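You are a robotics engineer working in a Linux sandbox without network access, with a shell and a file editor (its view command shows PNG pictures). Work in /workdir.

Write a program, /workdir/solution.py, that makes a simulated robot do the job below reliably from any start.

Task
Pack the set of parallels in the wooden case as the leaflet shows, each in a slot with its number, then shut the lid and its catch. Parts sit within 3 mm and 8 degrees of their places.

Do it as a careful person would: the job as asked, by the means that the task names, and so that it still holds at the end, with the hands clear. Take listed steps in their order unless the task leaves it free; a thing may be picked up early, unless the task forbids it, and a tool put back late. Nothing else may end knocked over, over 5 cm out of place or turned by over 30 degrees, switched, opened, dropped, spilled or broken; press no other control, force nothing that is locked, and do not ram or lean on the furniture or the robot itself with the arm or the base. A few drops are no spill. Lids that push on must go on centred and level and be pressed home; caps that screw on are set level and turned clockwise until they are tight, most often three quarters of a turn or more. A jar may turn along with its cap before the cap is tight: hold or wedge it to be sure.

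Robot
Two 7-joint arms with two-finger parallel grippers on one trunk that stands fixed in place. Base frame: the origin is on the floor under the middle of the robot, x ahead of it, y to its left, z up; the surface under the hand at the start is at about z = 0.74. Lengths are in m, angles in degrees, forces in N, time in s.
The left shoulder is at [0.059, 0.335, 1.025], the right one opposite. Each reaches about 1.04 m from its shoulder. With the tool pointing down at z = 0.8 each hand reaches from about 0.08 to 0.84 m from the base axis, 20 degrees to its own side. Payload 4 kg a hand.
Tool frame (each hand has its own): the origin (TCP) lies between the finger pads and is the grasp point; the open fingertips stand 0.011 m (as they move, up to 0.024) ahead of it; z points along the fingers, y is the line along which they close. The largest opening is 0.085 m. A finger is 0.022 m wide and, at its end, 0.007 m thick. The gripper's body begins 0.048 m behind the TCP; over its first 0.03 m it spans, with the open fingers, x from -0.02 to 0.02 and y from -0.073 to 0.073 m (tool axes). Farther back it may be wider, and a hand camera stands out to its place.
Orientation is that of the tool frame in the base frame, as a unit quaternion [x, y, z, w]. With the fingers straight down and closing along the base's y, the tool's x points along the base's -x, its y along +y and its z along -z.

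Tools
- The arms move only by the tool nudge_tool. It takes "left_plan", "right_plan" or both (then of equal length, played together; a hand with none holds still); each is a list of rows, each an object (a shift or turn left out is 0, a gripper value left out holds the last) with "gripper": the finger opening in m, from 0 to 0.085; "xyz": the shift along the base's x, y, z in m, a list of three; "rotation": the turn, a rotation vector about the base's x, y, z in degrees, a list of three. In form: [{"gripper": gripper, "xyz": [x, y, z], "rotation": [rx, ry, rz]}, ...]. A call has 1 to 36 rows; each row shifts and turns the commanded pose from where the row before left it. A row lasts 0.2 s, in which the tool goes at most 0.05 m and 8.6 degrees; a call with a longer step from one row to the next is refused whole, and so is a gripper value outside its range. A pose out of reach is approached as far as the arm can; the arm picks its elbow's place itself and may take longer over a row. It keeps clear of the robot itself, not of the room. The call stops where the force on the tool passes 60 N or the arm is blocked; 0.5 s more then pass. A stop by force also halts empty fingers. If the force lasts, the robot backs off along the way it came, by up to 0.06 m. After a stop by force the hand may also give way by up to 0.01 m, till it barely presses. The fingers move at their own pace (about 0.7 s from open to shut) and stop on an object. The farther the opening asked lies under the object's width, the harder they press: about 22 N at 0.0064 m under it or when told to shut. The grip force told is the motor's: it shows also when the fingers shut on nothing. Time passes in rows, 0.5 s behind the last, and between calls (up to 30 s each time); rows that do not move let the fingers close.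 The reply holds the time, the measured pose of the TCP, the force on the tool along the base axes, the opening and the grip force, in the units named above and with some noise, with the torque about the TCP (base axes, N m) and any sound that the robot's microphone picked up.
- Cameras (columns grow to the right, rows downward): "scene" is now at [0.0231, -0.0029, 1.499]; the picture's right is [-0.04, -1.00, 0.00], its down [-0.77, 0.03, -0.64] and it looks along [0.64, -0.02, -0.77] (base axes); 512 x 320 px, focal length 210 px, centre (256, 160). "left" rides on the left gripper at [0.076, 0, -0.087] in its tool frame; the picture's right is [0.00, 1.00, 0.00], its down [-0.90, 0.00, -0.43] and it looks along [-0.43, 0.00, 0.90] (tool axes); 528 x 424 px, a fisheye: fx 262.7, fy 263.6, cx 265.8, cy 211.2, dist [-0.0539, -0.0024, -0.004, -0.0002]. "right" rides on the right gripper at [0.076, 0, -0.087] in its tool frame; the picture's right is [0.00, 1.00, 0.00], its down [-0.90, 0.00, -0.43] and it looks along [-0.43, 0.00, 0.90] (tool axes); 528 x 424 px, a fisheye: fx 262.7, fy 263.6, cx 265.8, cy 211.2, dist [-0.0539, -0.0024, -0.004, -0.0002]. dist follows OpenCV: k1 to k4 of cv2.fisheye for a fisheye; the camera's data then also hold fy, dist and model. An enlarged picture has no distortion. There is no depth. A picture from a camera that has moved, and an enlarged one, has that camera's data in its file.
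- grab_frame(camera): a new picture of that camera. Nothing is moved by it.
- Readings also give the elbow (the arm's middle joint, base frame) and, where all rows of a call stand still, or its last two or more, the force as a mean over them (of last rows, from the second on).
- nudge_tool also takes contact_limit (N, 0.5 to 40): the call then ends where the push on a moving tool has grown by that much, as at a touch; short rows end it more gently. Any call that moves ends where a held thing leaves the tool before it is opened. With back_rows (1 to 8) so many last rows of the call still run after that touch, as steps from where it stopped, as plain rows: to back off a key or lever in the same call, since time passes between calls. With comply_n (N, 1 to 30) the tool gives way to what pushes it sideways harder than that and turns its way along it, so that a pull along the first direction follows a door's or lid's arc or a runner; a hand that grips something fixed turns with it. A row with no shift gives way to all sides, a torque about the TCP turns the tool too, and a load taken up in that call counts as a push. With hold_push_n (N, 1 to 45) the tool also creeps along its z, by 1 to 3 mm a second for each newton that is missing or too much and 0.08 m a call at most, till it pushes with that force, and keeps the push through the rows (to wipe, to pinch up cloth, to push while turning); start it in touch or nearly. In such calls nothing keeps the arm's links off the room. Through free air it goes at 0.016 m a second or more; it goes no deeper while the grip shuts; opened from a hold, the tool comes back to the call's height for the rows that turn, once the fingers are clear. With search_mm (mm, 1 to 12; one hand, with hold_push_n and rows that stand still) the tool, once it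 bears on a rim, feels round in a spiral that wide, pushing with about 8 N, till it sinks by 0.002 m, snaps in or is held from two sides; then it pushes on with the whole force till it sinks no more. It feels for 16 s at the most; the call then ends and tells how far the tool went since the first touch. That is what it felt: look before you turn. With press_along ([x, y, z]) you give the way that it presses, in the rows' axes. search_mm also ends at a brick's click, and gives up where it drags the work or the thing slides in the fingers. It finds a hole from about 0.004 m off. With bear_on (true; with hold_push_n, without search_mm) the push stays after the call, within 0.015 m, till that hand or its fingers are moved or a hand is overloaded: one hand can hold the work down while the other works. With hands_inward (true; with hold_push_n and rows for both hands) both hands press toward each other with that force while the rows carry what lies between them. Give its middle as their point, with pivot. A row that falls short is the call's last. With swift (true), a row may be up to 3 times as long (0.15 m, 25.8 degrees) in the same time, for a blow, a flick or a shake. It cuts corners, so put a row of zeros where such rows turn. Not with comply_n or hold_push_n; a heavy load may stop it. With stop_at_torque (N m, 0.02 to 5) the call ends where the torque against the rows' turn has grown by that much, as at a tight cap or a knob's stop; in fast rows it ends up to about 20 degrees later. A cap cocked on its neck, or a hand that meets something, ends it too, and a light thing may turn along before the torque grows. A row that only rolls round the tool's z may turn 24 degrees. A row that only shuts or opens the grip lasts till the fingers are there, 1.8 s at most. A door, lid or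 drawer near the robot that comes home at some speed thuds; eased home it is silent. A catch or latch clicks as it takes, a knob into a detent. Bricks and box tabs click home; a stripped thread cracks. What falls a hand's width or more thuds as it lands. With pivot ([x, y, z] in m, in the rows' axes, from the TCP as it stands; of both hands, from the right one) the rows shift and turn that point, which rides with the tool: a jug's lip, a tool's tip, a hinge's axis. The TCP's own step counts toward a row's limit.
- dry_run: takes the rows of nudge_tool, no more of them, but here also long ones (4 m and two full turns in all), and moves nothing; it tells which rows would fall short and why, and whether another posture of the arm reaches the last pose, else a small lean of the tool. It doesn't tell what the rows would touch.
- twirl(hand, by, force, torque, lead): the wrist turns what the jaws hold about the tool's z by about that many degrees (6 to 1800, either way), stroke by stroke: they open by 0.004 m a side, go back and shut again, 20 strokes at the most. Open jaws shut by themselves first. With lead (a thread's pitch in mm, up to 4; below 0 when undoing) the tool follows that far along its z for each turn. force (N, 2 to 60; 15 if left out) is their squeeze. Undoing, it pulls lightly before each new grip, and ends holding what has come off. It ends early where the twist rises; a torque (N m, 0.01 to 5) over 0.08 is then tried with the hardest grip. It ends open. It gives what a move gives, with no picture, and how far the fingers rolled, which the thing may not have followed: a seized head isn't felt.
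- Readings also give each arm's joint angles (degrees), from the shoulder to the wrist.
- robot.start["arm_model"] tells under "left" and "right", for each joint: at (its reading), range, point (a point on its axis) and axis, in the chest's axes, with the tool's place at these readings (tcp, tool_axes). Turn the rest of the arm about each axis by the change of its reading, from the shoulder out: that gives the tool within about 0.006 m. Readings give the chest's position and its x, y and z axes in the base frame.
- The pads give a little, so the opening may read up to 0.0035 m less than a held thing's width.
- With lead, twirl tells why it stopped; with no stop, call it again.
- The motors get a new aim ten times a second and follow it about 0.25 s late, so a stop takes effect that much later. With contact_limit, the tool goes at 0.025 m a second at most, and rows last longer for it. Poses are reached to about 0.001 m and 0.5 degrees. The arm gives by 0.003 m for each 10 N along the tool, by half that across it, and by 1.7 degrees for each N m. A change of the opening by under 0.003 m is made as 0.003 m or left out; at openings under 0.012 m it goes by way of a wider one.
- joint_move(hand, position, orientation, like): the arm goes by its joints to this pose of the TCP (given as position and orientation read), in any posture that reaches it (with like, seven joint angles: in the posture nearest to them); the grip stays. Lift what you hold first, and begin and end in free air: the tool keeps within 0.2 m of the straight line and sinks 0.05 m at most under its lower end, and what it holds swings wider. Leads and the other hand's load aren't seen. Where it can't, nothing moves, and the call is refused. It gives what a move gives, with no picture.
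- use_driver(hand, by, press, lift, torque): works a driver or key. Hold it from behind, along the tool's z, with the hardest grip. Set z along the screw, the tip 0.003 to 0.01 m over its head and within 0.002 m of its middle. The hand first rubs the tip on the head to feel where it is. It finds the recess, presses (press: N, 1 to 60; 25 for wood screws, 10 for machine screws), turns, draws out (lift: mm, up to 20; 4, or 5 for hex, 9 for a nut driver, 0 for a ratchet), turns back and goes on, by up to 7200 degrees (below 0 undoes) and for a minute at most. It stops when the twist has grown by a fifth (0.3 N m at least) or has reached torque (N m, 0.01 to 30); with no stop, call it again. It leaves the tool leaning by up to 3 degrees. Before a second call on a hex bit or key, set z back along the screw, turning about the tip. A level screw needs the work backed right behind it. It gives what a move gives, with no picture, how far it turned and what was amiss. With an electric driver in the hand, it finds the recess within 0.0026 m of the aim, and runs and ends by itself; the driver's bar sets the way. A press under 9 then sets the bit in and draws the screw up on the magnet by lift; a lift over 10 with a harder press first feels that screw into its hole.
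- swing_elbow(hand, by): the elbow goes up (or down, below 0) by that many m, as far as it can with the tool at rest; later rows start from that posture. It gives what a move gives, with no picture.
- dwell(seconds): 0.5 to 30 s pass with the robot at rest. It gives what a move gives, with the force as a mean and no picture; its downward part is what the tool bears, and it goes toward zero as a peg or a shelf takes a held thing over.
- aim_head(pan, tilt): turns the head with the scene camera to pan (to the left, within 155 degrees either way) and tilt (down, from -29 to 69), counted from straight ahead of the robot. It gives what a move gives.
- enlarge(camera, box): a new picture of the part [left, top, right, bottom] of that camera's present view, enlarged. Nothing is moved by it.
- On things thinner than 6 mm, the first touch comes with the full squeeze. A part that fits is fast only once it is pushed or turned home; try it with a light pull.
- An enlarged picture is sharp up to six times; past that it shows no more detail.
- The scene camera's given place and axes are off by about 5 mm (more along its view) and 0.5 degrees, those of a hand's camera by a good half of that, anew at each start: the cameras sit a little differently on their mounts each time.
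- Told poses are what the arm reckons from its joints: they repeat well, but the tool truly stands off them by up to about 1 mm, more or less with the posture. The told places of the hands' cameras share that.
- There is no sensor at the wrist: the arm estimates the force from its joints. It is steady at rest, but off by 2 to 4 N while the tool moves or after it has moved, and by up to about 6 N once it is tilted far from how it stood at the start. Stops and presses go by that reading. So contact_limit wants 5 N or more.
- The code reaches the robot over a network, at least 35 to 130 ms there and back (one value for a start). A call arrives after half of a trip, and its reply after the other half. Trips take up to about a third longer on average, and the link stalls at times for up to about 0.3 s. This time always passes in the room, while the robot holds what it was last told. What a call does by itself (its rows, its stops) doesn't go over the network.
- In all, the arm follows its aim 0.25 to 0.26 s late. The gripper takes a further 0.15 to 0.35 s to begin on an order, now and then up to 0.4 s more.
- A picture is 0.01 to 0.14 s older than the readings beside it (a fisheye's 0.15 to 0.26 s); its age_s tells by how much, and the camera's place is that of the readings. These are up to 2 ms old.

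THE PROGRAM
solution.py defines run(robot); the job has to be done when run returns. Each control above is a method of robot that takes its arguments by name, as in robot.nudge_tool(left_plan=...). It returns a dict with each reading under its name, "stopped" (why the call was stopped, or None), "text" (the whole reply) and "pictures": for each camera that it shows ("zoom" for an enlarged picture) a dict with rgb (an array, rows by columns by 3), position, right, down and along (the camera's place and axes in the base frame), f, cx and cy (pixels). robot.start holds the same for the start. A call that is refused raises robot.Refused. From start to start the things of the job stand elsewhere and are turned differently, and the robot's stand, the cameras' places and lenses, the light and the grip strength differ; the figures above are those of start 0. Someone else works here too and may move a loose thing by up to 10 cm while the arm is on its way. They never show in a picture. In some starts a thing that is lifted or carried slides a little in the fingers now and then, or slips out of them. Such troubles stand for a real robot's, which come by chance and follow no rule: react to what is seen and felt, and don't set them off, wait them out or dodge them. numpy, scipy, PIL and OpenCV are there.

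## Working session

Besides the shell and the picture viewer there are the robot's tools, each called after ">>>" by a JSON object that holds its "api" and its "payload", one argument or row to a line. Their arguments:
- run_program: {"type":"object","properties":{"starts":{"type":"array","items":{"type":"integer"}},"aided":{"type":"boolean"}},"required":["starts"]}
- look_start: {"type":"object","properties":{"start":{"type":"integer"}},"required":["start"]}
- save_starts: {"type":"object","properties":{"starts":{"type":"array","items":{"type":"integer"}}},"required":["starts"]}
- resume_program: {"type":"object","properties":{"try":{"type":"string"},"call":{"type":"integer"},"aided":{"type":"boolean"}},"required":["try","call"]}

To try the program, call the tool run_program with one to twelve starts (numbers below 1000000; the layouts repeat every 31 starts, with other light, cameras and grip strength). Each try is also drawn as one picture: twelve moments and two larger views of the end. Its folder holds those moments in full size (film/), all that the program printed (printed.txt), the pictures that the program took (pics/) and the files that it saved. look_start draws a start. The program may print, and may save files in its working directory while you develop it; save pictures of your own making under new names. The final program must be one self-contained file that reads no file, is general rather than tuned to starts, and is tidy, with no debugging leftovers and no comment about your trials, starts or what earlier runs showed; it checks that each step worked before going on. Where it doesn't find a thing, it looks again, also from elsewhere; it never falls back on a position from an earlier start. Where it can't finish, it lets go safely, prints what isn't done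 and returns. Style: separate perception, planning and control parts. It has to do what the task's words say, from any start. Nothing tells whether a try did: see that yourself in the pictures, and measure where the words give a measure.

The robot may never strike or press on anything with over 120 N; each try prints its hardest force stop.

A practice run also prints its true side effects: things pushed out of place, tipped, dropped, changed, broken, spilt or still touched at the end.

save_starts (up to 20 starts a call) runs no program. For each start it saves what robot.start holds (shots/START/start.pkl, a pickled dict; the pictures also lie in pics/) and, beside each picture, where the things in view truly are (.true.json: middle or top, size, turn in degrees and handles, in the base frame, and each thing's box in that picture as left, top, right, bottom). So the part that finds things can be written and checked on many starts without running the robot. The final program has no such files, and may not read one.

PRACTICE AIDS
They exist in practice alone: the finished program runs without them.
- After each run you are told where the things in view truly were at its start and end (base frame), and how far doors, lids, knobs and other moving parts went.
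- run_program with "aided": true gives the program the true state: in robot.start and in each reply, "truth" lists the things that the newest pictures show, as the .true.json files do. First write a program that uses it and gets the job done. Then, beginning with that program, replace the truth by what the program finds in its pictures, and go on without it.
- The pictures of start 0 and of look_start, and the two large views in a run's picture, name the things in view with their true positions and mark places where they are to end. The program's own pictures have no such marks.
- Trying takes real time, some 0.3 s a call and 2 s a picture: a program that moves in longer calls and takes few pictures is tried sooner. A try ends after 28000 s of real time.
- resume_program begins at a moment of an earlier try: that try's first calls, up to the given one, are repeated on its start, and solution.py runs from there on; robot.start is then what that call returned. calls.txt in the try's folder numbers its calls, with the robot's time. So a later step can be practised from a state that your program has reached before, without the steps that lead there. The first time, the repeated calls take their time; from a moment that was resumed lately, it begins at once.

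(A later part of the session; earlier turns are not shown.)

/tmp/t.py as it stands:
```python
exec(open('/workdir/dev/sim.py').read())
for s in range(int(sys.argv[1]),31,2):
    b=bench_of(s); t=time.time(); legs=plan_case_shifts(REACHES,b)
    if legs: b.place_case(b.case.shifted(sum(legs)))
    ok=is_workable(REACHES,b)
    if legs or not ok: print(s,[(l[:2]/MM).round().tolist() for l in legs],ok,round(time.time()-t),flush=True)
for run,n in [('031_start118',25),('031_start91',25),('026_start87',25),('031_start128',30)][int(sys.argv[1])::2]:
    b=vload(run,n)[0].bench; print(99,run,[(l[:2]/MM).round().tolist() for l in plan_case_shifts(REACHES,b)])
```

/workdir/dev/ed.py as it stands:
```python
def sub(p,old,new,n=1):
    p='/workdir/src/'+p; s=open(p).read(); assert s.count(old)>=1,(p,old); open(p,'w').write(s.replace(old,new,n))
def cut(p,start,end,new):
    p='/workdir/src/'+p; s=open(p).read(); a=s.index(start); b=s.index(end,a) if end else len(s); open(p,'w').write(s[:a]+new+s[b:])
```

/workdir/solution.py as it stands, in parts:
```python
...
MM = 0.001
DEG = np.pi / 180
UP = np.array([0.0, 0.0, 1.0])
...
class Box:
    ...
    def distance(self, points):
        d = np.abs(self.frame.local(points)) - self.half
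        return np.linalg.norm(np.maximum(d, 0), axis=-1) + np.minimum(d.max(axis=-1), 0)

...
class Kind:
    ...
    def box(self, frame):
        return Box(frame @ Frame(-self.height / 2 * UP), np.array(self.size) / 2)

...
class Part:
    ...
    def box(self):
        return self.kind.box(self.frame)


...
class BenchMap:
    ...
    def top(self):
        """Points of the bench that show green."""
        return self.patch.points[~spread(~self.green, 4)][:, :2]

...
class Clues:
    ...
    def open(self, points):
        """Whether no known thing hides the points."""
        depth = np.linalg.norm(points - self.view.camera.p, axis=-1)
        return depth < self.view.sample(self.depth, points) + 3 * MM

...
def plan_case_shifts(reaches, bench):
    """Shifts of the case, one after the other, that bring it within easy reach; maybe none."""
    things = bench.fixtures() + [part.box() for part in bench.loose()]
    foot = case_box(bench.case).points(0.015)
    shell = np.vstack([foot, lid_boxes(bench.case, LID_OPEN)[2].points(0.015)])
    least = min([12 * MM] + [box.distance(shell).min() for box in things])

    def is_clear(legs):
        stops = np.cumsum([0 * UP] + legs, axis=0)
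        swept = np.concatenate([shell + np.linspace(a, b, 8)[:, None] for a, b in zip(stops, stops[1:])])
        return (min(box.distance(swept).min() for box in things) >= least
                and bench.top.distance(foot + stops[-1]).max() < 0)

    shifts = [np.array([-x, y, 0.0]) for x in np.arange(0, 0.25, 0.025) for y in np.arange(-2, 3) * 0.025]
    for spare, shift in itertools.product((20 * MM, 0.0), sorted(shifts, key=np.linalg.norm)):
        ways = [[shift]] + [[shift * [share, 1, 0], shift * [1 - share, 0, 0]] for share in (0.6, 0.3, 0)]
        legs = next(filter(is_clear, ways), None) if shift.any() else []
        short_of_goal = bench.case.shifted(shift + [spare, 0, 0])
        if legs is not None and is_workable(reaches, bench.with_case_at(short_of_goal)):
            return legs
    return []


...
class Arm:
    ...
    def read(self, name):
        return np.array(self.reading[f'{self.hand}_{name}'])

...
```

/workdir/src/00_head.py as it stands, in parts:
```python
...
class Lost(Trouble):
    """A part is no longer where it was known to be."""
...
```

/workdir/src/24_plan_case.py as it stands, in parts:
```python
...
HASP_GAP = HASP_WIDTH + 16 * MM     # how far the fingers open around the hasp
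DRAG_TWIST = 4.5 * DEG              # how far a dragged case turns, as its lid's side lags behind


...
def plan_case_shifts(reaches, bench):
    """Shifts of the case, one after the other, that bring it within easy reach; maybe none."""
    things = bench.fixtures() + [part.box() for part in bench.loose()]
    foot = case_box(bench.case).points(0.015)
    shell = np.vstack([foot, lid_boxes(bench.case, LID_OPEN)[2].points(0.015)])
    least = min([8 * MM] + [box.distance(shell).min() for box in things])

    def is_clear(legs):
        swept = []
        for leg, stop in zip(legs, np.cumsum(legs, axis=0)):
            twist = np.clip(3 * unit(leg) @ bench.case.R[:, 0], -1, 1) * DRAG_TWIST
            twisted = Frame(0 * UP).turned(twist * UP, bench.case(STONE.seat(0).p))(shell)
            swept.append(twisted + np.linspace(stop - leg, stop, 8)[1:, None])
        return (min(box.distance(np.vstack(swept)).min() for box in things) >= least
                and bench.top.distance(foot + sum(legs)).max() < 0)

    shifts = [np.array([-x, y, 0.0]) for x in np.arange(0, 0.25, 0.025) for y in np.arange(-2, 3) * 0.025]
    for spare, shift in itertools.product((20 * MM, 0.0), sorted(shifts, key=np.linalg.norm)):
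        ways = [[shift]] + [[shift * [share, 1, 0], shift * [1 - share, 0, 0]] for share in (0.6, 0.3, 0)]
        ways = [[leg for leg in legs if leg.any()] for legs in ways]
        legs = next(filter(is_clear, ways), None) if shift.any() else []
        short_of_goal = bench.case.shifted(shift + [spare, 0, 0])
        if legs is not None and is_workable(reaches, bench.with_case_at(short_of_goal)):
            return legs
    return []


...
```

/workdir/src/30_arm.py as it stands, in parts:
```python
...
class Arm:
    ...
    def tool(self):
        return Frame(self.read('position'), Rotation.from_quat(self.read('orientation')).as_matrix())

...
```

```bash
cd /workdir && cat > /tmp/fix.py <<'EOF'
exec(open('/workdir/dev/ed.py').read())
f='src/24_plan_case.py'
s=open(f).read()
s=s.replace("DRAG_TWIST = 4.5 * DEG              # how far a dragged case turns, as its lid's side lags behind\n","")
a=s.index("    least = min([8 * MM]"); b=s.index("    shifts = [np.array")
s=s[:a]+'''    least = min([12 * MM] + [box.distance(shell).min() for box in things])

    def is_clear(legs):
        stops = np.cumsum([0 * UP] + legs, axis=0)
        swept = np.concatenate([shell + np.linspace(a, b, 8)[:, None] for a, b in zip(stops, stops[1:])])
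        return (min(box.distance(swept).min() for box in things) >= least
                and bench.top.distance(foot + stops[-1]).max() < 0)

'''+s[b:]
s=s.replace("        ways = [[leg for leg in legs if leg.any()] for legs in ways]\n","")
open(f,'w').write(s)
EOF
python3 /tmp/fix.py; cat dev/build.sh; cp solution.py /tmp/sol031.py; dev/build.sh dev/log.py; diff /tmp/sol031.py solution.py; cat src/50_pack.py
```

```text
#!/bin/bash
# build.sh [extra files...]: joins src/*.py (+ extras) into solution.py
cd /workdir; cat src/*.py "$@" > solution.py; python3 -m py_compile solution.py && wc -l solution.py
python3 dev/names.py
2700 solution.py
ATTR? arm shape 1134
530c530
<     return fitted @ about.inverse() if np.sum(support > 0.2) >= max(20, 0.85 * len(support)) else None
---
>     return fitted @ about.inverse() if np.sum(support > 0.2) >= max(20, 0.78 * len(support)) else None
2421c2421
<         lean = RELEASE_LEAN * (kind in PARALLELS.values()) * bench.case.R[:, 0]
---
>         lean = RELEASE_LEAN * (kind in map(PARALLELS.get, SIZES[1:])) * bench.case.R[:, 0]
class Packer(Scout):
    """Brings the parts into the case."""

    def grasp(self, arm, move, in_air=False):
        """Looks at a part closely, and takes it between the fingers; the way to draw it out."""
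        bench, grip, kind = self.bench, move.grip, move.part.kind
        out = ways_out([move.start @ grip.tool], [LIFT])[0, 0]
        over = arm.reach.pose(move.start.shifted(out) @ grip.tool)
        arm.travel(over, self.boxes_for(arm), grip.opening, rest=2)
        view = arm.zoom(kind.box(move.start).grown(9 * MM).points())
        if in_air:
            giver = self.other(arm)
            screens, freedom = finger_boxes(giver.tool, giver.opening), leeway(1.5, 1.5, 1.5, 1.5, 1.5, 1.5)
        else:
            bench.take(move.part)
            screens, freedom = bench.screens(), leeway(2, 1.5, 0.3, 0, 0.1, 1)
        frame, clear = fit_part([view], kind, move.start, freedom, screens)
        log('TAKE', kind.name, arm.hand, show(move.start.inverse() @ frame), round(clear, 2), 'cost', round(move.cost, 2), 'grip', show(grip.tool)[:3])
        if clear < 0.3:
            raise Lost(kind, move.start.p, 'is not where it was')
        if not in_air:
            frame.p[2] = move.start.p[2]
        tool = frame @ grip.tool
        reached = arm.steer([tool.shifted(2 * out / 3), tool], contact_limit=12, rest=1)
        held = grip.tool.inverse()
        held = held.shifted(((arm.tool.inverse() @ frame).p - held.p) * [1, 0, 1])
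        if not (reached and arm.pinch(grip.width)):
            arm.release(grip.opening)
            arm.shift(out)
            raise Lost(kind, frame.p, 'did not come between the fingers')
        arm.load = Part(kind, held)
        return out

    def carry(self, arm, tool, rest=2):
        """Takes the tool with its load to a frame, low over the bench and away from its edges."""
        bench = self.bench
        hazard = partial(bench.hazard, scatter=30 * MM) if arm.load.kind.is_round else bench.hazard
        arm.travel(arm.reach.pose(tool), bench.boxes(), rest=rest, hazard=hazard, gates=bench.gates())

    def hand_over(self, giver, move):
        """Holds a part out, and lets the other arm take it; returns that arm."""
        taker, onward = self.other(giver), move.onward
        self.carry(giver, move.goal @ move.grip.tool)
        start = giver.tool @ giver.load.frame @ move.goal.inverse() @ onward.start
        try:
            self.grasp(taker, replace(onward, start=start), in_air=True)
        except Lost as trouble:
            giver.follow([giver.aim])
            raise Trouble(trouble)
        giver.release(move.grip.opening)
        giver.shift(-40 * MM * giver.tool.R[:, 2])
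        return self.use(taker)

    def measure_case(self, arm, points, screens=()):
        """Looks at the case around some points; the view, and whether the case was there."""
        bench, middle = self.bench, points.mean(axis=0)
        ahead = (2 * middle + arm.tool(CAMERA_PLACE)) / 3
        marks = ARROWS[np.argsort(np.linalg.norm((bench.case(ARROWS) - ahead)[:, :2], axis=1))[:9]]
        view = arm.zoom(np.vstack([points, bench.case(marks + 8 * MM * unit(marks - marks.mean(axis=0)))]))
        case = refine_case(view, bench.case, middle, bench.screens() + list(screens))
        log('  case', show(case and bench.case.inverse() @ case))
        if case is not None:
            bench.place_case(case)
        return view, case is not None

    def watch(self, arm):
        """Measures the held part and the case under it; the part's frame in the tool's."""
        kind, frame = arm.load.kind, arm.tool @ arm.load.frame
        box = kind.box(frame).grown(2 * MM)
        view, found = self.measure_case(arm, box.grown(4 * MM).points(), [box])
        return arm.tool.inverse() @ fit_held(view, kind, frame), found

    def insert(self, arm, held, goal):
        """Lowers the held part into its seat, and tells whether it went all the way."""
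        over, *rest = plan_insertion(arm.reach, arm.load.kind, goal, held)
        for tools, limit in (([over], 12), ([over], 12), (rest, 20)):
            free = arm.steer(tools, 0.02, rest=1, contact_limit=limit)
            log('  stage', free, show(held.inverse() @ tools[-1].inverse() @ arm.tool @ held), arm.read('wrist_force'))
            if not free:
                arm.shift(HOVER * UP)
                raise Trouble(f'the {arm.load.kind.name} met something over its place')
        arm.shift(-13 * MM * UP, 0.02, rest=1, contact_limit=15)
        log('  seat', show(goal.inverse() @ arm.tool @ held), arm.read('wrist_force'))
        return goal.local(arm.tool(held.p))[2] < 2.6 * MM

    def hold_at_door(self, arm, seat):
        """Brings the held part near a seat and measures both; the seat's frame in the case's."""
        bench, kind, grip = self.bench, arm.load.kind, Grip(arm.load.frame.inverse(), arm.opening)
        for _ in range(3):
            cost, goal = placings(arm.reach, bench, arm.load, bench.case @ kind.seat(seat), [grip])[0]
            if np.isinf(cost):
                raise Trouble(f'the place of the {kind.name} is out of reach')
            place = bench.case.inverse() @ goal
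            self.carry(arm, goal.shifted(door_shift(bench.case, goal)) @ grip.tool)
            held, found = self.watch(arm)
            if found:
                return place, held
            self.find_case_again(self.other(arm))
            self.use(arm)
        raise Trouble(f'the place of the {kind.name} could not be seen')

    def deliver(self, arm, seat):
        """Puts the held part into one of its seats, and looks whether it sits there.

        A block that has one end on the rim stands safely there, and is later taken anew.
        """
        bench, kind, grip = self.bench, arm.load.kind, Grip(arm.load.frame.inverse(), arm.opening)
        place, held = self.hold_at_door(arm, seat)
        for _ in range(3):
            arm.steer([(bench.case @ place).shifted(HOVER * UP) @ held.inverse()], rest=2, contact_limit=12)
            held, _ = self.watch(arm)
            if self.insert(arm, held, bench.case @ place) or not kind.is_round:
                break
            arm.shift(10 * MM * UP)
        else:
            raise Trouble(f'the {kind.name} does not go into its place')
        lean = RELEASE_LEAN * (kind in map(PARALLELS.get, SIZES[1:])) * bench.case.R[:, 0]
        arm.steer([arm.tool.turned(lean, (bench.case @ place)(-kind.height * UP)).shifted(1.5 * MM * UP)])
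        arm.release(grip.opening)
        arm.shift(28 * MM * UP)
        bench.parts.append(Part(kind, bench.case @ kind.seat(seat), seat))
        self.inspect(arm, bench.parts[-1])

    def inspect(self, arm, part):
        """Makes sure, by a look from the side, that a packed part sits in its seat."""
        bench, kind, frame = self.bench, part.kind, None
        for sides in (90, -90), (45, -45, 135, -135):
            points = part.box().grown(6 * MM).points()
            eyes = eyes_around(part.frame.p, 0.15, [heading(part.frame.yaw + a * DEG) for a in sides])
            poses = vantages(arm.reach, arm.aim, points, eyes, arm.balls(), bench.boxes(), bench.lid_boxes())
            for pose in itertools.islice(poses, 1):
                arm.travel(pose, bench.boxes(), rest=2)
                view, found = self.measure_case(arm, points)
                frame = find_at_seat(view, kind, part.frame, bench.screens(without=part)) if found else None
                if frame is part.frame:
                    return
                if not found:
                    self.find_case_again(arm)
        bench.take(part)
        if frame is None:
            raise Lost(kind, part.frame.p, 'is not in its place')
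        bench.parts.append(Part(kind, frame, astray=True))
        raise Trouble(f'the {kind.name} does not sit right in its place')

    def set_down(self, arm, goals):
        """Puts the held part on the bench, at the first of some frames that the arm reaches."""
        bench, kind, grip = self.bench, arm.load.kind, Grip(arm.load.frame.inverse(), arm.opening)
        for goal in goals:
            cost, goal = placings(arm.reach, bench, arm.load, goal, [grip])[0]
            if np.isfinite(cost):
                self.carry(self.use(arm), goal.shifted(LIFT * UP) @ grip.tool, rest=0)
                arm.steer([goal.shifted(-MM * UP) @ grip.tool], rest=1, contact_limit=8)
                arm.release(grip.opening)
                arm.shift(LIFT * UP)
                if goal.R[2, 2] < 0.999:
                    raise Lost(kind, goal.p, 'was laid down')
                return bench.note(kind, goal)
        arm.shift((TABLE_Z - arm.tool.p[2]) * UP, 0.025, contact_limit=8)
        arm.release(grip.opening)
        arm.shift(LIFT * UP)
        raise Lost(kind, arm.tool.p, 'was laid down where it was')

    def empty_hands(self):
        """Stands what a hand holds on the bench, or else lays it there."""
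        for arm in self.arms:
            if arm.load is not None:
                kind, held = arm.load.kind, arm.load.frame
                hanging = Frame(arm.tool.p, FINGERS_DOWN @ held.R)
                laid = [spot.shifted(5 * MM * UP) for frame in (on_its_side(kind, hanging), hanging)
                        for spot in free_spots(self.bench, kind, frame)]
                self.set_down(arm, free_spots(self.bench, kind, Frame(arm.tool.p)) + laid)

    def shove(self, arm, nudge):
        """Shifts a part that no hand can take; it has to be looked for afterwards."""
        arm.travel(arm.reach.pose(nudge.tool.shifted(LIFT * UP)), self.bench.boxes(), 0.0, rest=1)
        self.bench.take(nudge.part)
        if nudge.on_top:
            arm.steer([nudge.tool.shifted(-3 * MM * UP)], contact_limit=5)
            arm.shift(nudge.shift, 0.03, hold_push_n=8, press_along=(-UP).tolist())
            arm.aim = arm.measured_pose()
        elif arm.steer([nudge.tool], rest=1, contact_limit=6):
            arm.shift(nudge.shift, 0.03, contact_limit=8)
        gone = arm.tool.p - nudge.tool.p
        log('PUSH', 'drag' if nudge.on_top else 'behind', (nudge.shift / MM).round(), 'tool z', nudge.tool.R[:, 2].round(2), 'went', (gone / MM).round(), arm.read('wrist_force'))
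        arm.shift(LIFT * UP)
        raise Lost(nudge.part.kind, nudge.part.box().frame.p + 0.8 * gone, 'had to be pushed')

    def move_one(self, kind):
        """Takes a loose part of a kind to its seat, or else to a better place on the bench."""
        bench, moves = self.bench, plan_next(self.reaches, self.bench, kind)
        if not moves:
            part = bench.loose(kind)[-1]
            bench.take(part)
            raise Lost(kind, part.box().frame.p, 'is out of reach')
        busy = min(self.arms, key=lambda arm: level_distance(arm.aim, bench.case.p))
        move = max(moves, key=lambda move: move.reach is busy.reach)
        arm = self.arm_of(move.reach)
        if isinstance(move, Nudge):
            return self.shove(arm, move)
        slide = slide_clear(bench, move.part)
        out = self.grasp(arm, move)
        if slide.any() and not arm.shift(slide, 0.025, contact_limit=10):
            arm.release(move.grip.opening)
            arm.shift(out)
            raise Lost(kind, arm.tool.p, 'is stuck under the lid')
        arm.way_out = out
        if move.onward is not None:
            self.deliver(self.hand_over(arm, move), move.onward.seat)
        elif move.seat is not None:
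            self.deliver(arm, move.seat)
        else:
            self.set_down(arm, [move.goal])

    def pack(self, kind):
        """Fills the seats of a kind, mending what goes wrong unless the same goes wrong too often."""
        bench, lost, troubles = self.bench, None, []
        while bench.free_seats(kind):
            self.check_time()
            if lost is None and max(map(troubles.count, troubles), default=0) >= 3 or len(troubles) > 15:
                raise Trouble(f'the {kind.name} could not be packed')
            try:
                self.empty_hands()
                last, lost = lost, None
                if last is not None:
                    self.search(last.kind, last.point)
                elif bench.loose(kind):
                    self.move_one(kind)
                else:
                    self.search(kind)
            except Missing:
                raise
            except Trouble as trouble:
                print(f'Trouble: {trouble}.')
                log('TROUBLE', trouble)
                troubles.append(str(trouble))
                lost = trouble if isinstance(trouble, Lost) else None
```

```bash
cd /workdir && cat src/30_arm.py src/40_survey.py src/60_close.py; grep -n "class Trouble" -B2 -A30 src/00_head.py
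```

```text
# ======================================================================================
# Control
# ======================================================================================
TIME_LIMIT = 2400.0                 # seconds, after which no further mending is begun


@contextmanager
def attempt():
    """Lets the work go on after a step that did not work."""
    try:
        yield
    except Trouble as trouble:
        print(f'Trouble: {trouble}.')
        log('TROUBLE', trouble)


class Arm:
    """One arm with its gripper and camera."""

    def __init__(self, robot, hand):
        self.robot, self.hand, self.reading = robot, hand, robot.start
        model = robot.start['arm_model'][hand]
        chest = Frame(np.array(robot.start['chest position']), np.array(robot.start['chest axes']).T)
        self.reach = Reach(chest(model['point'][1]))
        self.side = np.sign(self.reach.shoulder[1])
        self.roll_sign = np.sign(np.dot(model['axis'][6], model['tool_axes'][2]))
        self.load = None                # the part in the fingers, in the tool's frame
        self.way_out = np.zeros(3)      # the shift that frees it from where it was taken
        self.clicks = 0
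        self.opening = float(self.read('grip_width'))
        self.aim = self.measured_pose()
        self.mount, self.tint = Frame(np.zeros(3)), None
        self.first_view = self.view(robot.start['pictures'][hand])
        self.tint = self.first_view.tint = bench_tint(self.first_view)

    def read(self, name):
        return np.array(self.reading[f'{self.hand}_{name}'])

    @property
    def tool(self):
        return Frame(self.read('position'), Rotation.from_quat(self.read('orientation')).as_matrix())

    def measured_pose(self):
        roll = self.roll_sign * self.read('joint angles')[6] * DEG
        return frame_pose(self.tool, self.reach.outward(self.tool.p) - roll)

    def balls(self):
        points = np.zeros((0, 3)) if self.load is None else self.load.box().points(15 * MM)
        return np.vstack([hand_balls(self.opening), np.c_[points, np.zeros(len(points))]])

    # ---- moving ----
    def play(self, poses, opening=None, **options):
        """Runs one row for each pose; tells whether it got to the end without a stop."""
        for first in range(0, len(poses), 36):
            part = np.vstack([self.aim, poses[first:first + 36]])
            axes = Rotation.from_matrix(pose_axes(part))
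            turns = (axes[1:] * axes[:-1].inv()).as_rotvec(degrees=True)
            rows = [{'xyz': shift.tolist(), 'rotation': spin.tolist()}
                    for shift, spin in zip(np.diff(part[:, :3], axis=0), turns)]
            if opening is not None and first == 0:
                self.opening = rows[0]['gripper'] = float(opening)
            self.reading = self.robot.nudge_tool(**{f'{self.hand}_plan': rows}, **options)
            log(reply=self.reading, arm=self)
            self.clicks += 'click' in self.reading['text']
            stopped = self.reading['stopped'] or 'out of reach' in self.reading['text']
            self.aim = frame_pose(self.tool, self.measured_pose()[3]) if stopped else part[-1]
            self.feel_load()
            if stopped:
                return False
        return True

    def feel_load(self):
        if self.load is not None and self.read('grip_width') < self.opening - 2.5 * MM:
            kind = self.load.kind
            self.release(self.opening + 3 * MM)
            raise Lost(kind, self.tool.p, 'slipped out of the fingers')

    def rows_through(self, poses, speed):
        """Row poses along straight lines through the poses, eased at every corner."""
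        rows, start = [], self.aim
        for goal in poses:
            d = goal - start
            count = max(np.linalg.norm(d[:3]) / (0.2 * speed),
                        (abs(d[3]) + np.linalg.norm(d[4:])) / (8 * DEG))
            count = int(np.ceil(count)) + 1
            pace = np.minimum(np.minimum(np.arange(count), np.arange(count)[::-1]) + 1, 2.0)
            rows.extend(start + np.cumsum(pace)[:, None] / pace.sum() * d)
            start = goal
        return rows

    def follow(self, poses, speed=0.2, opening=None, rest=0, **options):
        rows = self.rows_through(poses, speed)
        return self.play(np.array(rows + rows[-1:] * rest), opening, **options)

    def steer(self, frames, speed=0.05, **options):
        """Takes the tool through nearby frames, making up for how far it lags behind its aim."""
        lag = self.aim - frame_pose(self.tool, self.aim[3])
        return self.follow([frame_pose(f, self.aim[3]) + lag for f in frames], speed, **options)

    def sweep(self, frames, **options):
        """Takes the tool along a curve without halting, one row to a frame."""
        lag = self.aim - frame_pose(self.tool, self.aim[3])
        poses = [frame_pose(f, self.aim[3]) + lag for f in frames]
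        return self.play(np.array(poses + poses[-1:]), **options)

    def shift(self, by, speed=0.08, **options):
        return self.follow([self.aim + np.r_[by, 0, 0, 0]], speed, **options)

    def travel(self, goal, boxes, opening=None, rest=0, **care):
        """Goes to a pose through free air, first drawing out what it has just taken."""
        start, self.way_out = self.aim + np.r_[self.way_out, 0, 0, 0], np.zeros(3)
        balls = self.balls() if opening is None else np.vstack([self.balls(), hand_balls(opening)])
        route = find_route(self.reach, start, goal, balls, boxes, **care)
        if pose_distance(self.aim, start) > 0:
            self.follow([start], 0.08)
        self.raise_elbow()
        if not self.follow(route, 0.2 if self.load is None else 0.15, opening, rest):
            raise Trouble(f'the {self.hand} arm was stopped on its way')
        self.raise_elbow()

    def raise_elbow(self):
        poses = self.aim[None]
        sag = self.reach.joints(poses, pose_axes(poses))[0][0, 2] - self.read('elbow')[2]
        if sag > 0.03:
            self.reading = self.robot.swing_elbow(hand=self.hand, by=float(sag))
            log('  elbow', self.hand, sag)
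            self.feel_load()

    def is_twisted(self):
        """Whether the shoulder or the wrist is turned back to front, which leaves little range."""
        angles = self.read('joint angles')
        return abs(angles[0]) > 90 or abs(angles[4]) > 150 or angles[5] < 0

    def untwist(self):
        if self.is_twisted() and self.load is None:
            like = [0, 20, 0, 85, 0, 75, float(self.read('joint angles')[6])]
            self.reading = self.robot.joint_move(hand=self.hand, position=self.tool.p.tolist(),
                                                 orientation=self.read('orientation').tolist(), like=like)
            log('UNTWIST', self.reading['text'])
            self.aim = self.measured_pose()

    # ---- gripping ----
    def pinch(self, width):
        """Shuts the fingers, and tells whether they hold something of that width."""
        self.play(np.array([self.aim] * 2), 0.0)
        self.opening = float(self.read('grip_width'))
        log('  pinch', self.opening, self.read('wrist_force'))
        return abs(self.opening - width) < 2 * MM

    def release(self, opening):
        self.load = None
        self.play(np.array([self.aim] * 2), opening)

    # ---- looking ----
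    def view(self, picture):
        """A view of a picture just taken, its camera's place reckoned from this arm's tool."""
        axes = np.array([picture['right'], picture['down'], picture['along']]).T @ CAMERA_AXES.T
        log(picture=picture, arm=self)
        return View({**picture, 'position': self.tool.p + axes @ CAMERA_PLACE}, self.mount, self.tint,
                    finger_boxes(self.tool, self.opening))

    def look(self):
        return self.view(self.robot.grab_frame(camera=self.hand)['pictures'][self.hand])

    def zoom(self, points):
        """An enlarged picture of the points."""
        camera = self.tool @ Frame(CAMERA_PLACE, CAMERA_AXES) @ self.mount
        pixels = self.first_view.pixels(camera.local(points))
        size = np.array(self.first_view.rgb.shape[1::-1])
        low, high = np.clip(pixels.min(axis=0), 0, size), np.clip(pixels.max(axis=0), 0, size)
        half = np.clip((high - low).max() / 2 + 4, 70, size.min() / 2 - 1)
        middle = np.clip((low + high) / 2, half, size - half)
        box = [int(v) for v in np.r_[middle - half, middle + half]]
        return self.view(self.robot.enlarge(camera=self.hand, box=box)['pictures']['zoom'])


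class Scout:
    """Moves the hands' cameras about to find out where things are."""

    def __init__(self, robot):
        self.arms = [Arm(robot, 'left'), Arm(robot, 'right')]
        self.reaches = [arm.reach for arm in self.arms]
        self.bench = None

    # ---- sharing the room ----
    def other(self, arm):
        return self.arms[1 - self.arms.index(arm)]

    def boxes_for(self, arm):
        """All that an arm must keep clear of, the other arm with its load too."""
        other = self.other(arm)
        load = [] if other.load is None else [other.load.kind.box(other.tool @ other.load.frame)]
        return self.bench.boxes() + other.reach.boxes(other.tool, other.opening) + load

    def rest(self, arm):
        pose = np.array([0.42, 0.48 * arm.side, TABLE_Z + 0.33, 0.0, 0.0, 0.0])
        if pose_distance(arm.aim, pose) > 0.02:
            arm.travel(pose, self.boxes_for(arm))
        arm.untwist()

    def use(self, arm):
        """Takes the other arm out of this one's way."""
        self.rest(self.other(arm))
        if arm.is_twisted() and arm.load is None:
            self.rest(arm)
        return arm

    def arm_of(self, reach):
        return self.use(self.arms[self.reaches.index(reach)])

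    def nearest_arm(self, point):
        return min(self.arms, key=lambda arm: abs(point[1] - arm.reach.shoulder[1]))

    def check_time(self):
        if max(arm.reading['time_s'] for arm in self.arms) > TIME_LIMIT:
            raise Hopeless('the job takes too long')

    def close_views(self, arm, points, eyes, yaws=None):
        """Up to four enlarged pictures of the points, each from another place."""
        boxes, tried = self.bench.boxes(), []
        for pose in vantages(arm.reach, arm.aim, points, eyes, arm.balls(), boxes,
                             self.bench.lid_boxes(), yaws):
            eye = pose_frame(pose)(CAMERA_PLACE)
            if all(level_distance(eye, other) > 0.055 for other in tried):
                tried.append(eye)
                self.use(arm).travel(pose, boxes, rest=2)
                yield arm.zoom(points)
            if len(tried) == 4:
                return

    # ---- the first look round ----
    def survey(self):
        views = [arm.first_view for arm in self.arms]
        for arm in self.arms:
            arm.follow([np.r_[arm.aim[:2], TABLE_Z + 0.4, arm.aim[3:]]])
            arm.untwist()
            arm.follow([overlook(arm.reach, 0.65, 0.33 * arm.side)], rest=1)
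            views.append(arm.look())
        left = self.arms[0]
        for x, y in ((0.68, 0.03), (0.76, 0.1), (0.6, 0.0)):
            left.follow([overlook(left.reach, x, y)], rest=1)
            views.append(left.look())
            case = find_case(views[-1])
            if case is not None:
                break
        else:
            raise Trouble('the case was not found')
        self.bench = lay_out(views, case)
        for view in self.wide_views(case.p) if len(self.bench.racks) < 2 else ():
            views.append(view)
            self.bench = lay_out(views, case)
            if len(self.bench.racks) > 1:
                break
        for arm in self.arms:
            self.calibrate(arm)
        self.read_racks()
        for kind in (STONE, BOTTLE):
            with attempt():
                self.search(kind, views=views)

    def calibrate(self, arm):
        """Finds how a hand's camera sits on its mount, by the case as seen from two sides."""
        views, cases = [], []
        for side in (1, -1, 1, -1):
            case = self.bench.case
            points, eyes = case(1.15 * ARROWS[[0, 7, 24, 31]]), eyes_over(case.p, 0.2)
            yaws = arm.reach.outward(case.p) + side * np.arange(70, 111, 20) * DEG
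            view = next(self.close_views(arm, points, eyes, yaws), None)
            if view is not None:
                _, rough = match_case(view, case, 0.16, np.arange(-2, 3) * DEG, MM)
                views.append(view)
                cases.append(refine_case(view, rough, rough.p, [], calibrated=False))
            if view is None or cases[-1] is None:
                self.find_case_again(arm)
                views, cases = [], []
            if len(views) == 2:
                arm.mount, case = fit_mount(views, cases)
                log('CAL', arm.hand, arm.mount.p / MM, Rotation.from_matrix(arm.mount.R).as_rotvec(degrees=True), case.p, case.yaw / DEG)
                return self.bench.place_case(case)
        raise Trouble('the case could not be seen closely')

    def read_racks(self):
        """Notes the parallels that stand in the racks."""
        found = []
        for rack in self.bench.racks:
            top, best = rack.shifted(20 * MM * UP), []
            points = Box(top, np.array([0.13, 0.055, 0.0])).points()
            for view in self.close_views(self.nearest_arm(rack.p), points, eyes_over(top.p, 0.24)):
                best = max(best, find_parallels(view, rack), key=len)
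                if len(best) == len(SIZES):
                    break
            found += best
        self.bench.parts += name_parallels(found)
        log('RACK', [(p.kind.name[:2], (p.frame.p[:2] / MM).round().tolist()) for p in self.bench.parts])

    # ---- looking again ----
    def find_case_again(self, arm):
        bench = self.bench
        for shift in (0.0, 0.0), (0.06, 0.06), (-0.06, -0.06):
            self.use(arm).travel(overlook(arm.reach, *bench.case.p[:2] + shift), bench.boxes(), rest=2)
            case = find_case(arm.look(), bench.packed())
            log('CASE AGAIN', show(case and bench.case.inverse() @ case))
            if case is not None:
                return bench.place_case(case)
        raise Hopeless('the open case was not found again')

    def wide_views(self, near):
        """Pictures from high over the bench, the first of them near a point."""
        places = [np.array([x, y]) for x in (0.55, 0.75) for y in (-0.3, -0.1, 0.1, 0.3)]
        for place in sorted(places, key=lambda place: level_distance(place, near)):
            arm = self.use(self.nearest_arm(place))
            arm.travel(overlook(arm.reach, *place), self.bench.boxes(), rest=2)
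            yield arm.look()

    def likely_places(self, kind, near, views):
        """Lists of points near which a part may be: where it was lost, and where its colour shows."""
        bench = self.bench
        if near is not None:
            yield [near]
        alike = [case_box(bench.case)] if 'steel' in kind.colours else wall_boxes(bench.case)
        screens = bench.screens() + [box.grown(4 * MM) for box in alike]
        more = ([view] for view in self.wide_views(bench.case.p if near is None else near))
        for some in itertools.chain([views], more):
            spots = [spot for view in some for spot in sightings(view, kind, bench.top, screens)]
            log('SPOTS', kind.name, [(p[:2].round(3).tolist(), round(a * 1e6)) for p, a in spots])
            yield [point for point, _ in sorted(spots, key=lambda spot: -spot[1])]
        yield from bench.case(rectangle(*INSERT_HALF / 2))[:, None]

    def search(self, kind, near=None, views=()):
        """Finds a part of a kind that is not where it was last seen, and notes it."""
        known, tried = self.bench.count(kind), []
        for points in self.likely_places(kind, near, views):
            new = (point for point in points if all(level_distance(point, old) > 0.03 for old in tried))
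            for point in itertools.islice(new, 2):
                self.check_time()
                tried.append(point)
                leads = [part.box().frame.p for part in self.examine(kind, point)]
                for lead in [lead for lead in leads if level_distance(lead, point) > 0.045][:1]:
                    self.examine(kind, lead)
                if self.bench.count(kind) > known:
                    return
        raise Missing(f'the {kind.name} was not found')

    def views_around(self, point):
        """Enlarged pictures of a place on the bench from several sides."""
        point, arm, views = np.r_[point[:2], INSERT_Z], self.nearest_arm(point), []
        for arm in (arm, self.other(arm)):
            if len(views) < 3:
                views += self.close_views(arm, point + rectangle(0.09, 0.09), eyes_around(point, 0.2))
        return views

    def examine(self, kind, point):
        """Notes the parts that have turned up or moved near a point, and returns them."""
        bench, views = self.bench, self.views_around(point)
        if len(views) < 2:
            return []
        moved = seem_moved(views, bench)
        strays = [part for part in bench.loose() if part.astray and part not in moved
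                  and part.kind is kind and level_distance(part.box().frame.p, point) < 10 * MM]
        for part in moved + strays:
            bench.take(part)
        count = len(bench.parts)
        bottle = find_bottle(views, point, bench.screens()) if kind is BOTTLE else None
        if bottle is not None:
            bench.note(BOTTLE, bottle)
        for part in iter(partial(find_block, views, bench), None):
            bench.note(part.kind, part.frame)
        found = bench.parts[count:]
        bench.parts += [part for part in moved if part.kind in bench.missing() and not any(
            new.kind is part.kind and new.box().distance(part.frame.p) < 0.03 for new in found)]
        log('FOUND', kind.name, 'near', point[:2], len(views), 'moved', [p.kind.name[:2] for p in moved], found=found)
        return sorted(found + moved, key=lambda part: part.kind is not kind)


class Job(Packer):
    """The whole job, with the work on the case itself."""

    def draw_case_near(self):
        """Slides the case toward the robot, by the seated oilstone, if it is hard to reach."""
        bench = self.bench
        legs = plan_case_shifts(self.reaches, bench)
        move = plan_drag(self.reaches, bench, sum(legs)) if legs else None
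        log('DRAG', legs, move and move.cost)
        if move is None:
            return
        arm = self.arm_of(move.reach)
        self.grasp(arm, move)
        start, arm.load = arm.tool.p, None
        for leg in legs:
            arm.shift(leg, 0.025, rest=1, contact_limit=30)
            log('  leg', arm.read('wrist_force'), arm.read('grip_width'))
        bench.parts.append(move.part)
        bench.place_case(bench.case.shifted((arm.tool.p - start) * [1, 1, 0]))
        arm.release(move.grip.opening)
        arm.shift(LIFT * UP)
        self.inspect(arm, move.part)

    def lower_lid(self):
        """Pinches the hasp by its edges, and eases the lid down by it."""
        bench, plan = self.bench, plan_lid(self.reaches, self.bench)
        if plan is None:
            raise Trouble('the lid is out of reach')
        arm, tools = self.arm_of(plan[0]), plan[1]
        back = -35 * MM * tools[0].R[:, 2]
        arm.travel(arm.reach.pose(tools[0].shifted(back)), bench.boxes(), HASP_GAP, rest=1)
        if not (arm.steer(tools[:1], rest=1, contact_limit=10) and arm.pinch(HASP_WIDTH)):
            arm.release(HASP_GAP)
            arm.shift(back)
            raise Trouble('the hasp did not come between the fingers')
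        arm.sweep(tools[1:], contact_limit=20)
        log('  lid', show(tools[-1].inverse() @ arm.tool), arm.read('wrist_force'), arm.read('grip_width'))
        arm.release(HASP_GAP)
        arm.shift(bench.case.R @ np.array([0, -12, 80]) * MM)

    def shut_lid(self):
        bench = self.bench
        for _ in range(3):
            with attempt():
                self.lower_lid()
            if self.see_lid_shut():
                return
            self.find_case_again(self.nearest_arm(bench.case.p))
        raise Trouble('the lid could not be shut')

    def see_lid_shut(self):
        """Looks whether the lid lies on the case, and measures the case by it."""
        bench, top = self.bench, self.bench.case.shifted(LID_DEPTH * UP)
        bench.lid = LID_OPEN
        arm = min(self.arms, key=lambda arm: level_distance(arm.aim, top.p))
        for view in self.close_views(arm, top(1.1 * rectangle(*CASE_HALF)), eyes_over(top.p, 0.28)):
            case = refine_shut_case(view, bench.case)
            if case is not None:
                bench.lid = 0.0
                bench.place_case(case)
                return True
        return False

    def shut_catch(self):
        """Folds the hasp down with the fingertips, and presses it home till it clicks."""
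        for _ in range(3):
            plan = plan_catch(self.reaches, self.bench)
            if plan is None:
                raise Trouble('the catch is out of reach')
            arm, tools = self.arm_of(plan[0]), plan[1]
            arm.travel(arm.reach.pose(tools[0].shifted(20 * MM * UP)), self.bench.boxes(), 0.0, rest=1)
            clicks = arm.clicks
            arm.sweep(tools, contact_limit=15)
            log('  catch', show(tools[-1].inverse() @ arm.tool), arm.read('wrist_force'), arm.clicks - clicks)
            arm.shift(-20 * MM * self.bench.case.R[:, 1])
            arm.shift(80 * MM * UP)
            if arm.clicks > clicks:
                return
            self.see_lid_shut()
        raise Trouble('the catch did not click')

    def pack_tools(self):
        """Packs the oilstone and the oil bottle, and brings the case within reach."""
        if go_straight(self.reaches, self.bench, BOTTLE):
            with attempt():
                self.pack(BOTTLE)
        for _ in range(3):
            with attempt():
                self.pack(STONE)
                self.draw_case_near()
                return self.pack(BOTTLE)

    def pack_parallels(self):
        """Packs them from the tallest on; a part that can't be had waits till the others are gone."""
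        for kind in [*PARALLELS.values(), *ALL_KINDS, *ALL_KINDS]:
            with attempt():
                self.pack(kind)
        left = [kind.name for kind in ALL_KINDS if self.bench.free_seats(kind)]
        if left:
            raise Trouble(f'there is an empty place for: {", ".join(left)}')

    def stand_clear(self):
        self.empty_hands()
        for arm in self.arms:
            self.rest(arm)


def run(robot):
    job = Job(robot)
    log(job=job)
    steps = [('finding the case and the parts', job.survey),
             ('packing the oilstone and the oil bottle', job.pack_tools),
             ('packing the parts', job.pack_parallels),
             ('shutting the lid', job.shut_lid),
             ('shutting the catch', job.shut_catch)]
    try:
        while steps:
            steps[0][1]()
            steps.pop(0)
    except (Hopeless, Trouble, robot.Refused) as trouble:
        print(f'Stopped: {trouble}. Not done: {"; ".join(name for name, _ in steps)}.')
        log('STOPPED', trouble)
    try:
        if job.bench is not None:
            job.stand_clear()
    except (Trouble, robot.Refused) as trouble:
        print(f'The hands are not at rest: {trouble}.')
30-
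31-
32:class Trouble(Exception):
33-    """A step did not work."""
34-
35-
36-class Missing(Trouble):
37-    """A search of the whole bench was in vain."""
38-
39-
40-class Lost(Trouble):
41-    """A part is no longer where it was known to be."""
42-
43-    def __init__(self, kind, point, how):
44-        super().__init__(f'the {kind.name} {how}')
45-        self.kind, self.point = kind, point
46-
47-
48-# ======================================================================================
49-# The things and the robot
50-# ======================================================================================
51-TABLE_Z = 0.74
52-
53-# The case's frame: origin in the middle of the insert's top, x along the slots, y to the hinge.
54-CASE_HALF, INSERT_HALF = np.array([137.3, 97.3]) * MM, np.array([124.6, 89.7]) * MM
55-CASE_HEIGHT = 28 * MM
56-INSERT_Z = TABLE_Z + CASE_HEIGHT
57-RECESS_DEPTH = 8 * MM
58-SLOT_X, SLOT_PITCH, SLOT_LENGTH, SLOT_WIDTH = 73.9 * MM, 22 * MM, 101.5 * MM, 4.8 * MM
59-SLOT_LEAN = 7 * DEG                                     # how far a parallel can lean in its slot
60-SIZES = (46, 42, 38, 34, 30, 26, 22, 18)                # the slots' numbers, from the hinge on
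61-SLOT_Y = {size: (3.5 - row) * SLOT_PITCH for row, size in enumerate(SIZES)}
62-POCKET_Y, POCKET_SIZE = -27.9 * MM, (17.7 * MM, 72.2 * MM)
```

View /workdir/start0/pics/000_scene.png

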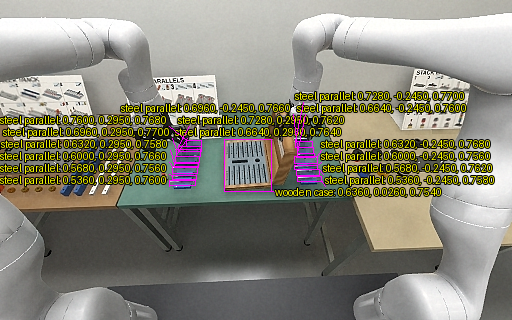

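```bash
cd /workdir && cat > /tmp/fix.py <<'EOF'
exec(open('/workdir/dev/ed.py').read())
sub('src/00_head.py','''        self.kind, self.point = kind, point

''','''        self.kind, self.point = kind, point


class Slipped(Lost):
    """A part has left the fingers, which says nothing against the plan for it."""

''')
sub('src/30_arm.py',"raise Lost(kind, self.tool.p, 'slipped out of the fingers')","raise Slipped(kind, self.tool.p, 'slipped out of the fingers')")
sub('src/50_pack.py','''            if lost is None and max(map(troubles.count, troubles), default=0) >= 3 or len(troubles) > 15:
''','''            faults = [str(trouble) for trouble in troubles if not isinstance(trouble, Slipped)]
            if lost is None and max(map(faults.count, faults), default=0) >= 3 or len(troubles) > 15:
''')
sub('src/50_pack.py',"troubles.append(str(trouble))","troubles.append(trouble)")
EOF
cat dev/ed.py; python3 /tmp/fix.py; sed -n 30,56p src/00_head.py; dev/build.sh dev/log.py; export OMP_NUM_THREADS=1; (python3 /tmp/t.py 0 > /tmp/o0 2>&1 & python3 /tmp/t.py 1 > /tmp/o1 2>&1; wait); sort -n /tmp/o0 /tmp/o1
```

```text
def sub(p,old,new,n=1):
    p='/workdir/src/'+p; s=open(p).read(); assert s.count(old)>=1,(p,old); open(p,'w').write(s.replace(old,new,n))
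def cut(p,start,end,new):
    p='/workdir/src/'+p; s=open(p).read(); a=s.index(start); b=s.index(end,a) if end else len(s); open(p,'w').write(s[:a]+new+s[b:])


class Trouble(Exception):
    """A step did not work."""


class Missing(Trouble):
    """A search of the whole bench was in vain."""


class Lost(Trouble):
    """A part is no longer where it was known to be."""

    def __init__(self, kind, point, how):
        super().__init__(f'the {kind.name} {how}')
        self.kind, self.point = kind, point


# ======================================================================================
# The things and the robot
# ======================================================================================
TABLE_Z = 0.74

# The case's frame: origin in the middle of the insert's top, x along the slots, y to the hinge.
CASE_HALF, INSERT_HALF = np.array([137.3, 97.3]) * MM, np.array([124.6, 89.7]) * MM
CASE_HEIGHT = 28 * MM
INSERT_Z = TABLE_Z + CASE_HEIGHT
2700 solution.py
ATTR? arm shape 1134
1 [[-75.0, 0.0]] True 11
2 [[-50.0, 0.0]] True 4
3 [[-25.0, 0.0]] True 4
4 [[-125.0, -50.0]] True 20
8 [[-25.0, 25.0]] True 4
10 [[-25.0, 0.0]] True 4
14 [[-0.0, 25.0]] True 2
15 [[-0.0, -25.0]] True 3
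17 [[-25.0, 0.0]] True 4
19 [[-150.0, 0.0]] True 5
22 [[-100.0, 0.0]] True 16
25 [[-60.0, 50.0], [-140.0, 0.0]] True 18
29 [[-0.0, 25.0], [-100.0, 0.0]] True 6
30 [[-50.0, 0.0]] True 8
99 026_start87 [[-120.0, 50.0], [-80.0, 0.0]]
99 031_start118 [[-120.0, 50.0], [-80.0, 0.0]]
99 031_start128 [[-125.0, -25.0]]
99 031_start91 [[-0.0, 25.0], [-100.0, 0.0]]Traceback (most recent call last):
  File "/tmp/fix.py", line 2, in <module>
    sub('src/00_head.py','''        self.kind, self.point = kind, point
    ~~~^^^^^^^^^^^^^^^^^^^^^^^^^^^^^^^^^^^^^^^^^^^^^^^^^^^^^^^^^^^^^^^^
    
    
    ...<5 lines>...
    
    
    ''')
    ^^^^
  File "<string>", line 2, in sub
FileNotFoundError: [Errno 2] No such file or directory: '/workdir/src/src/00_head.py'
```

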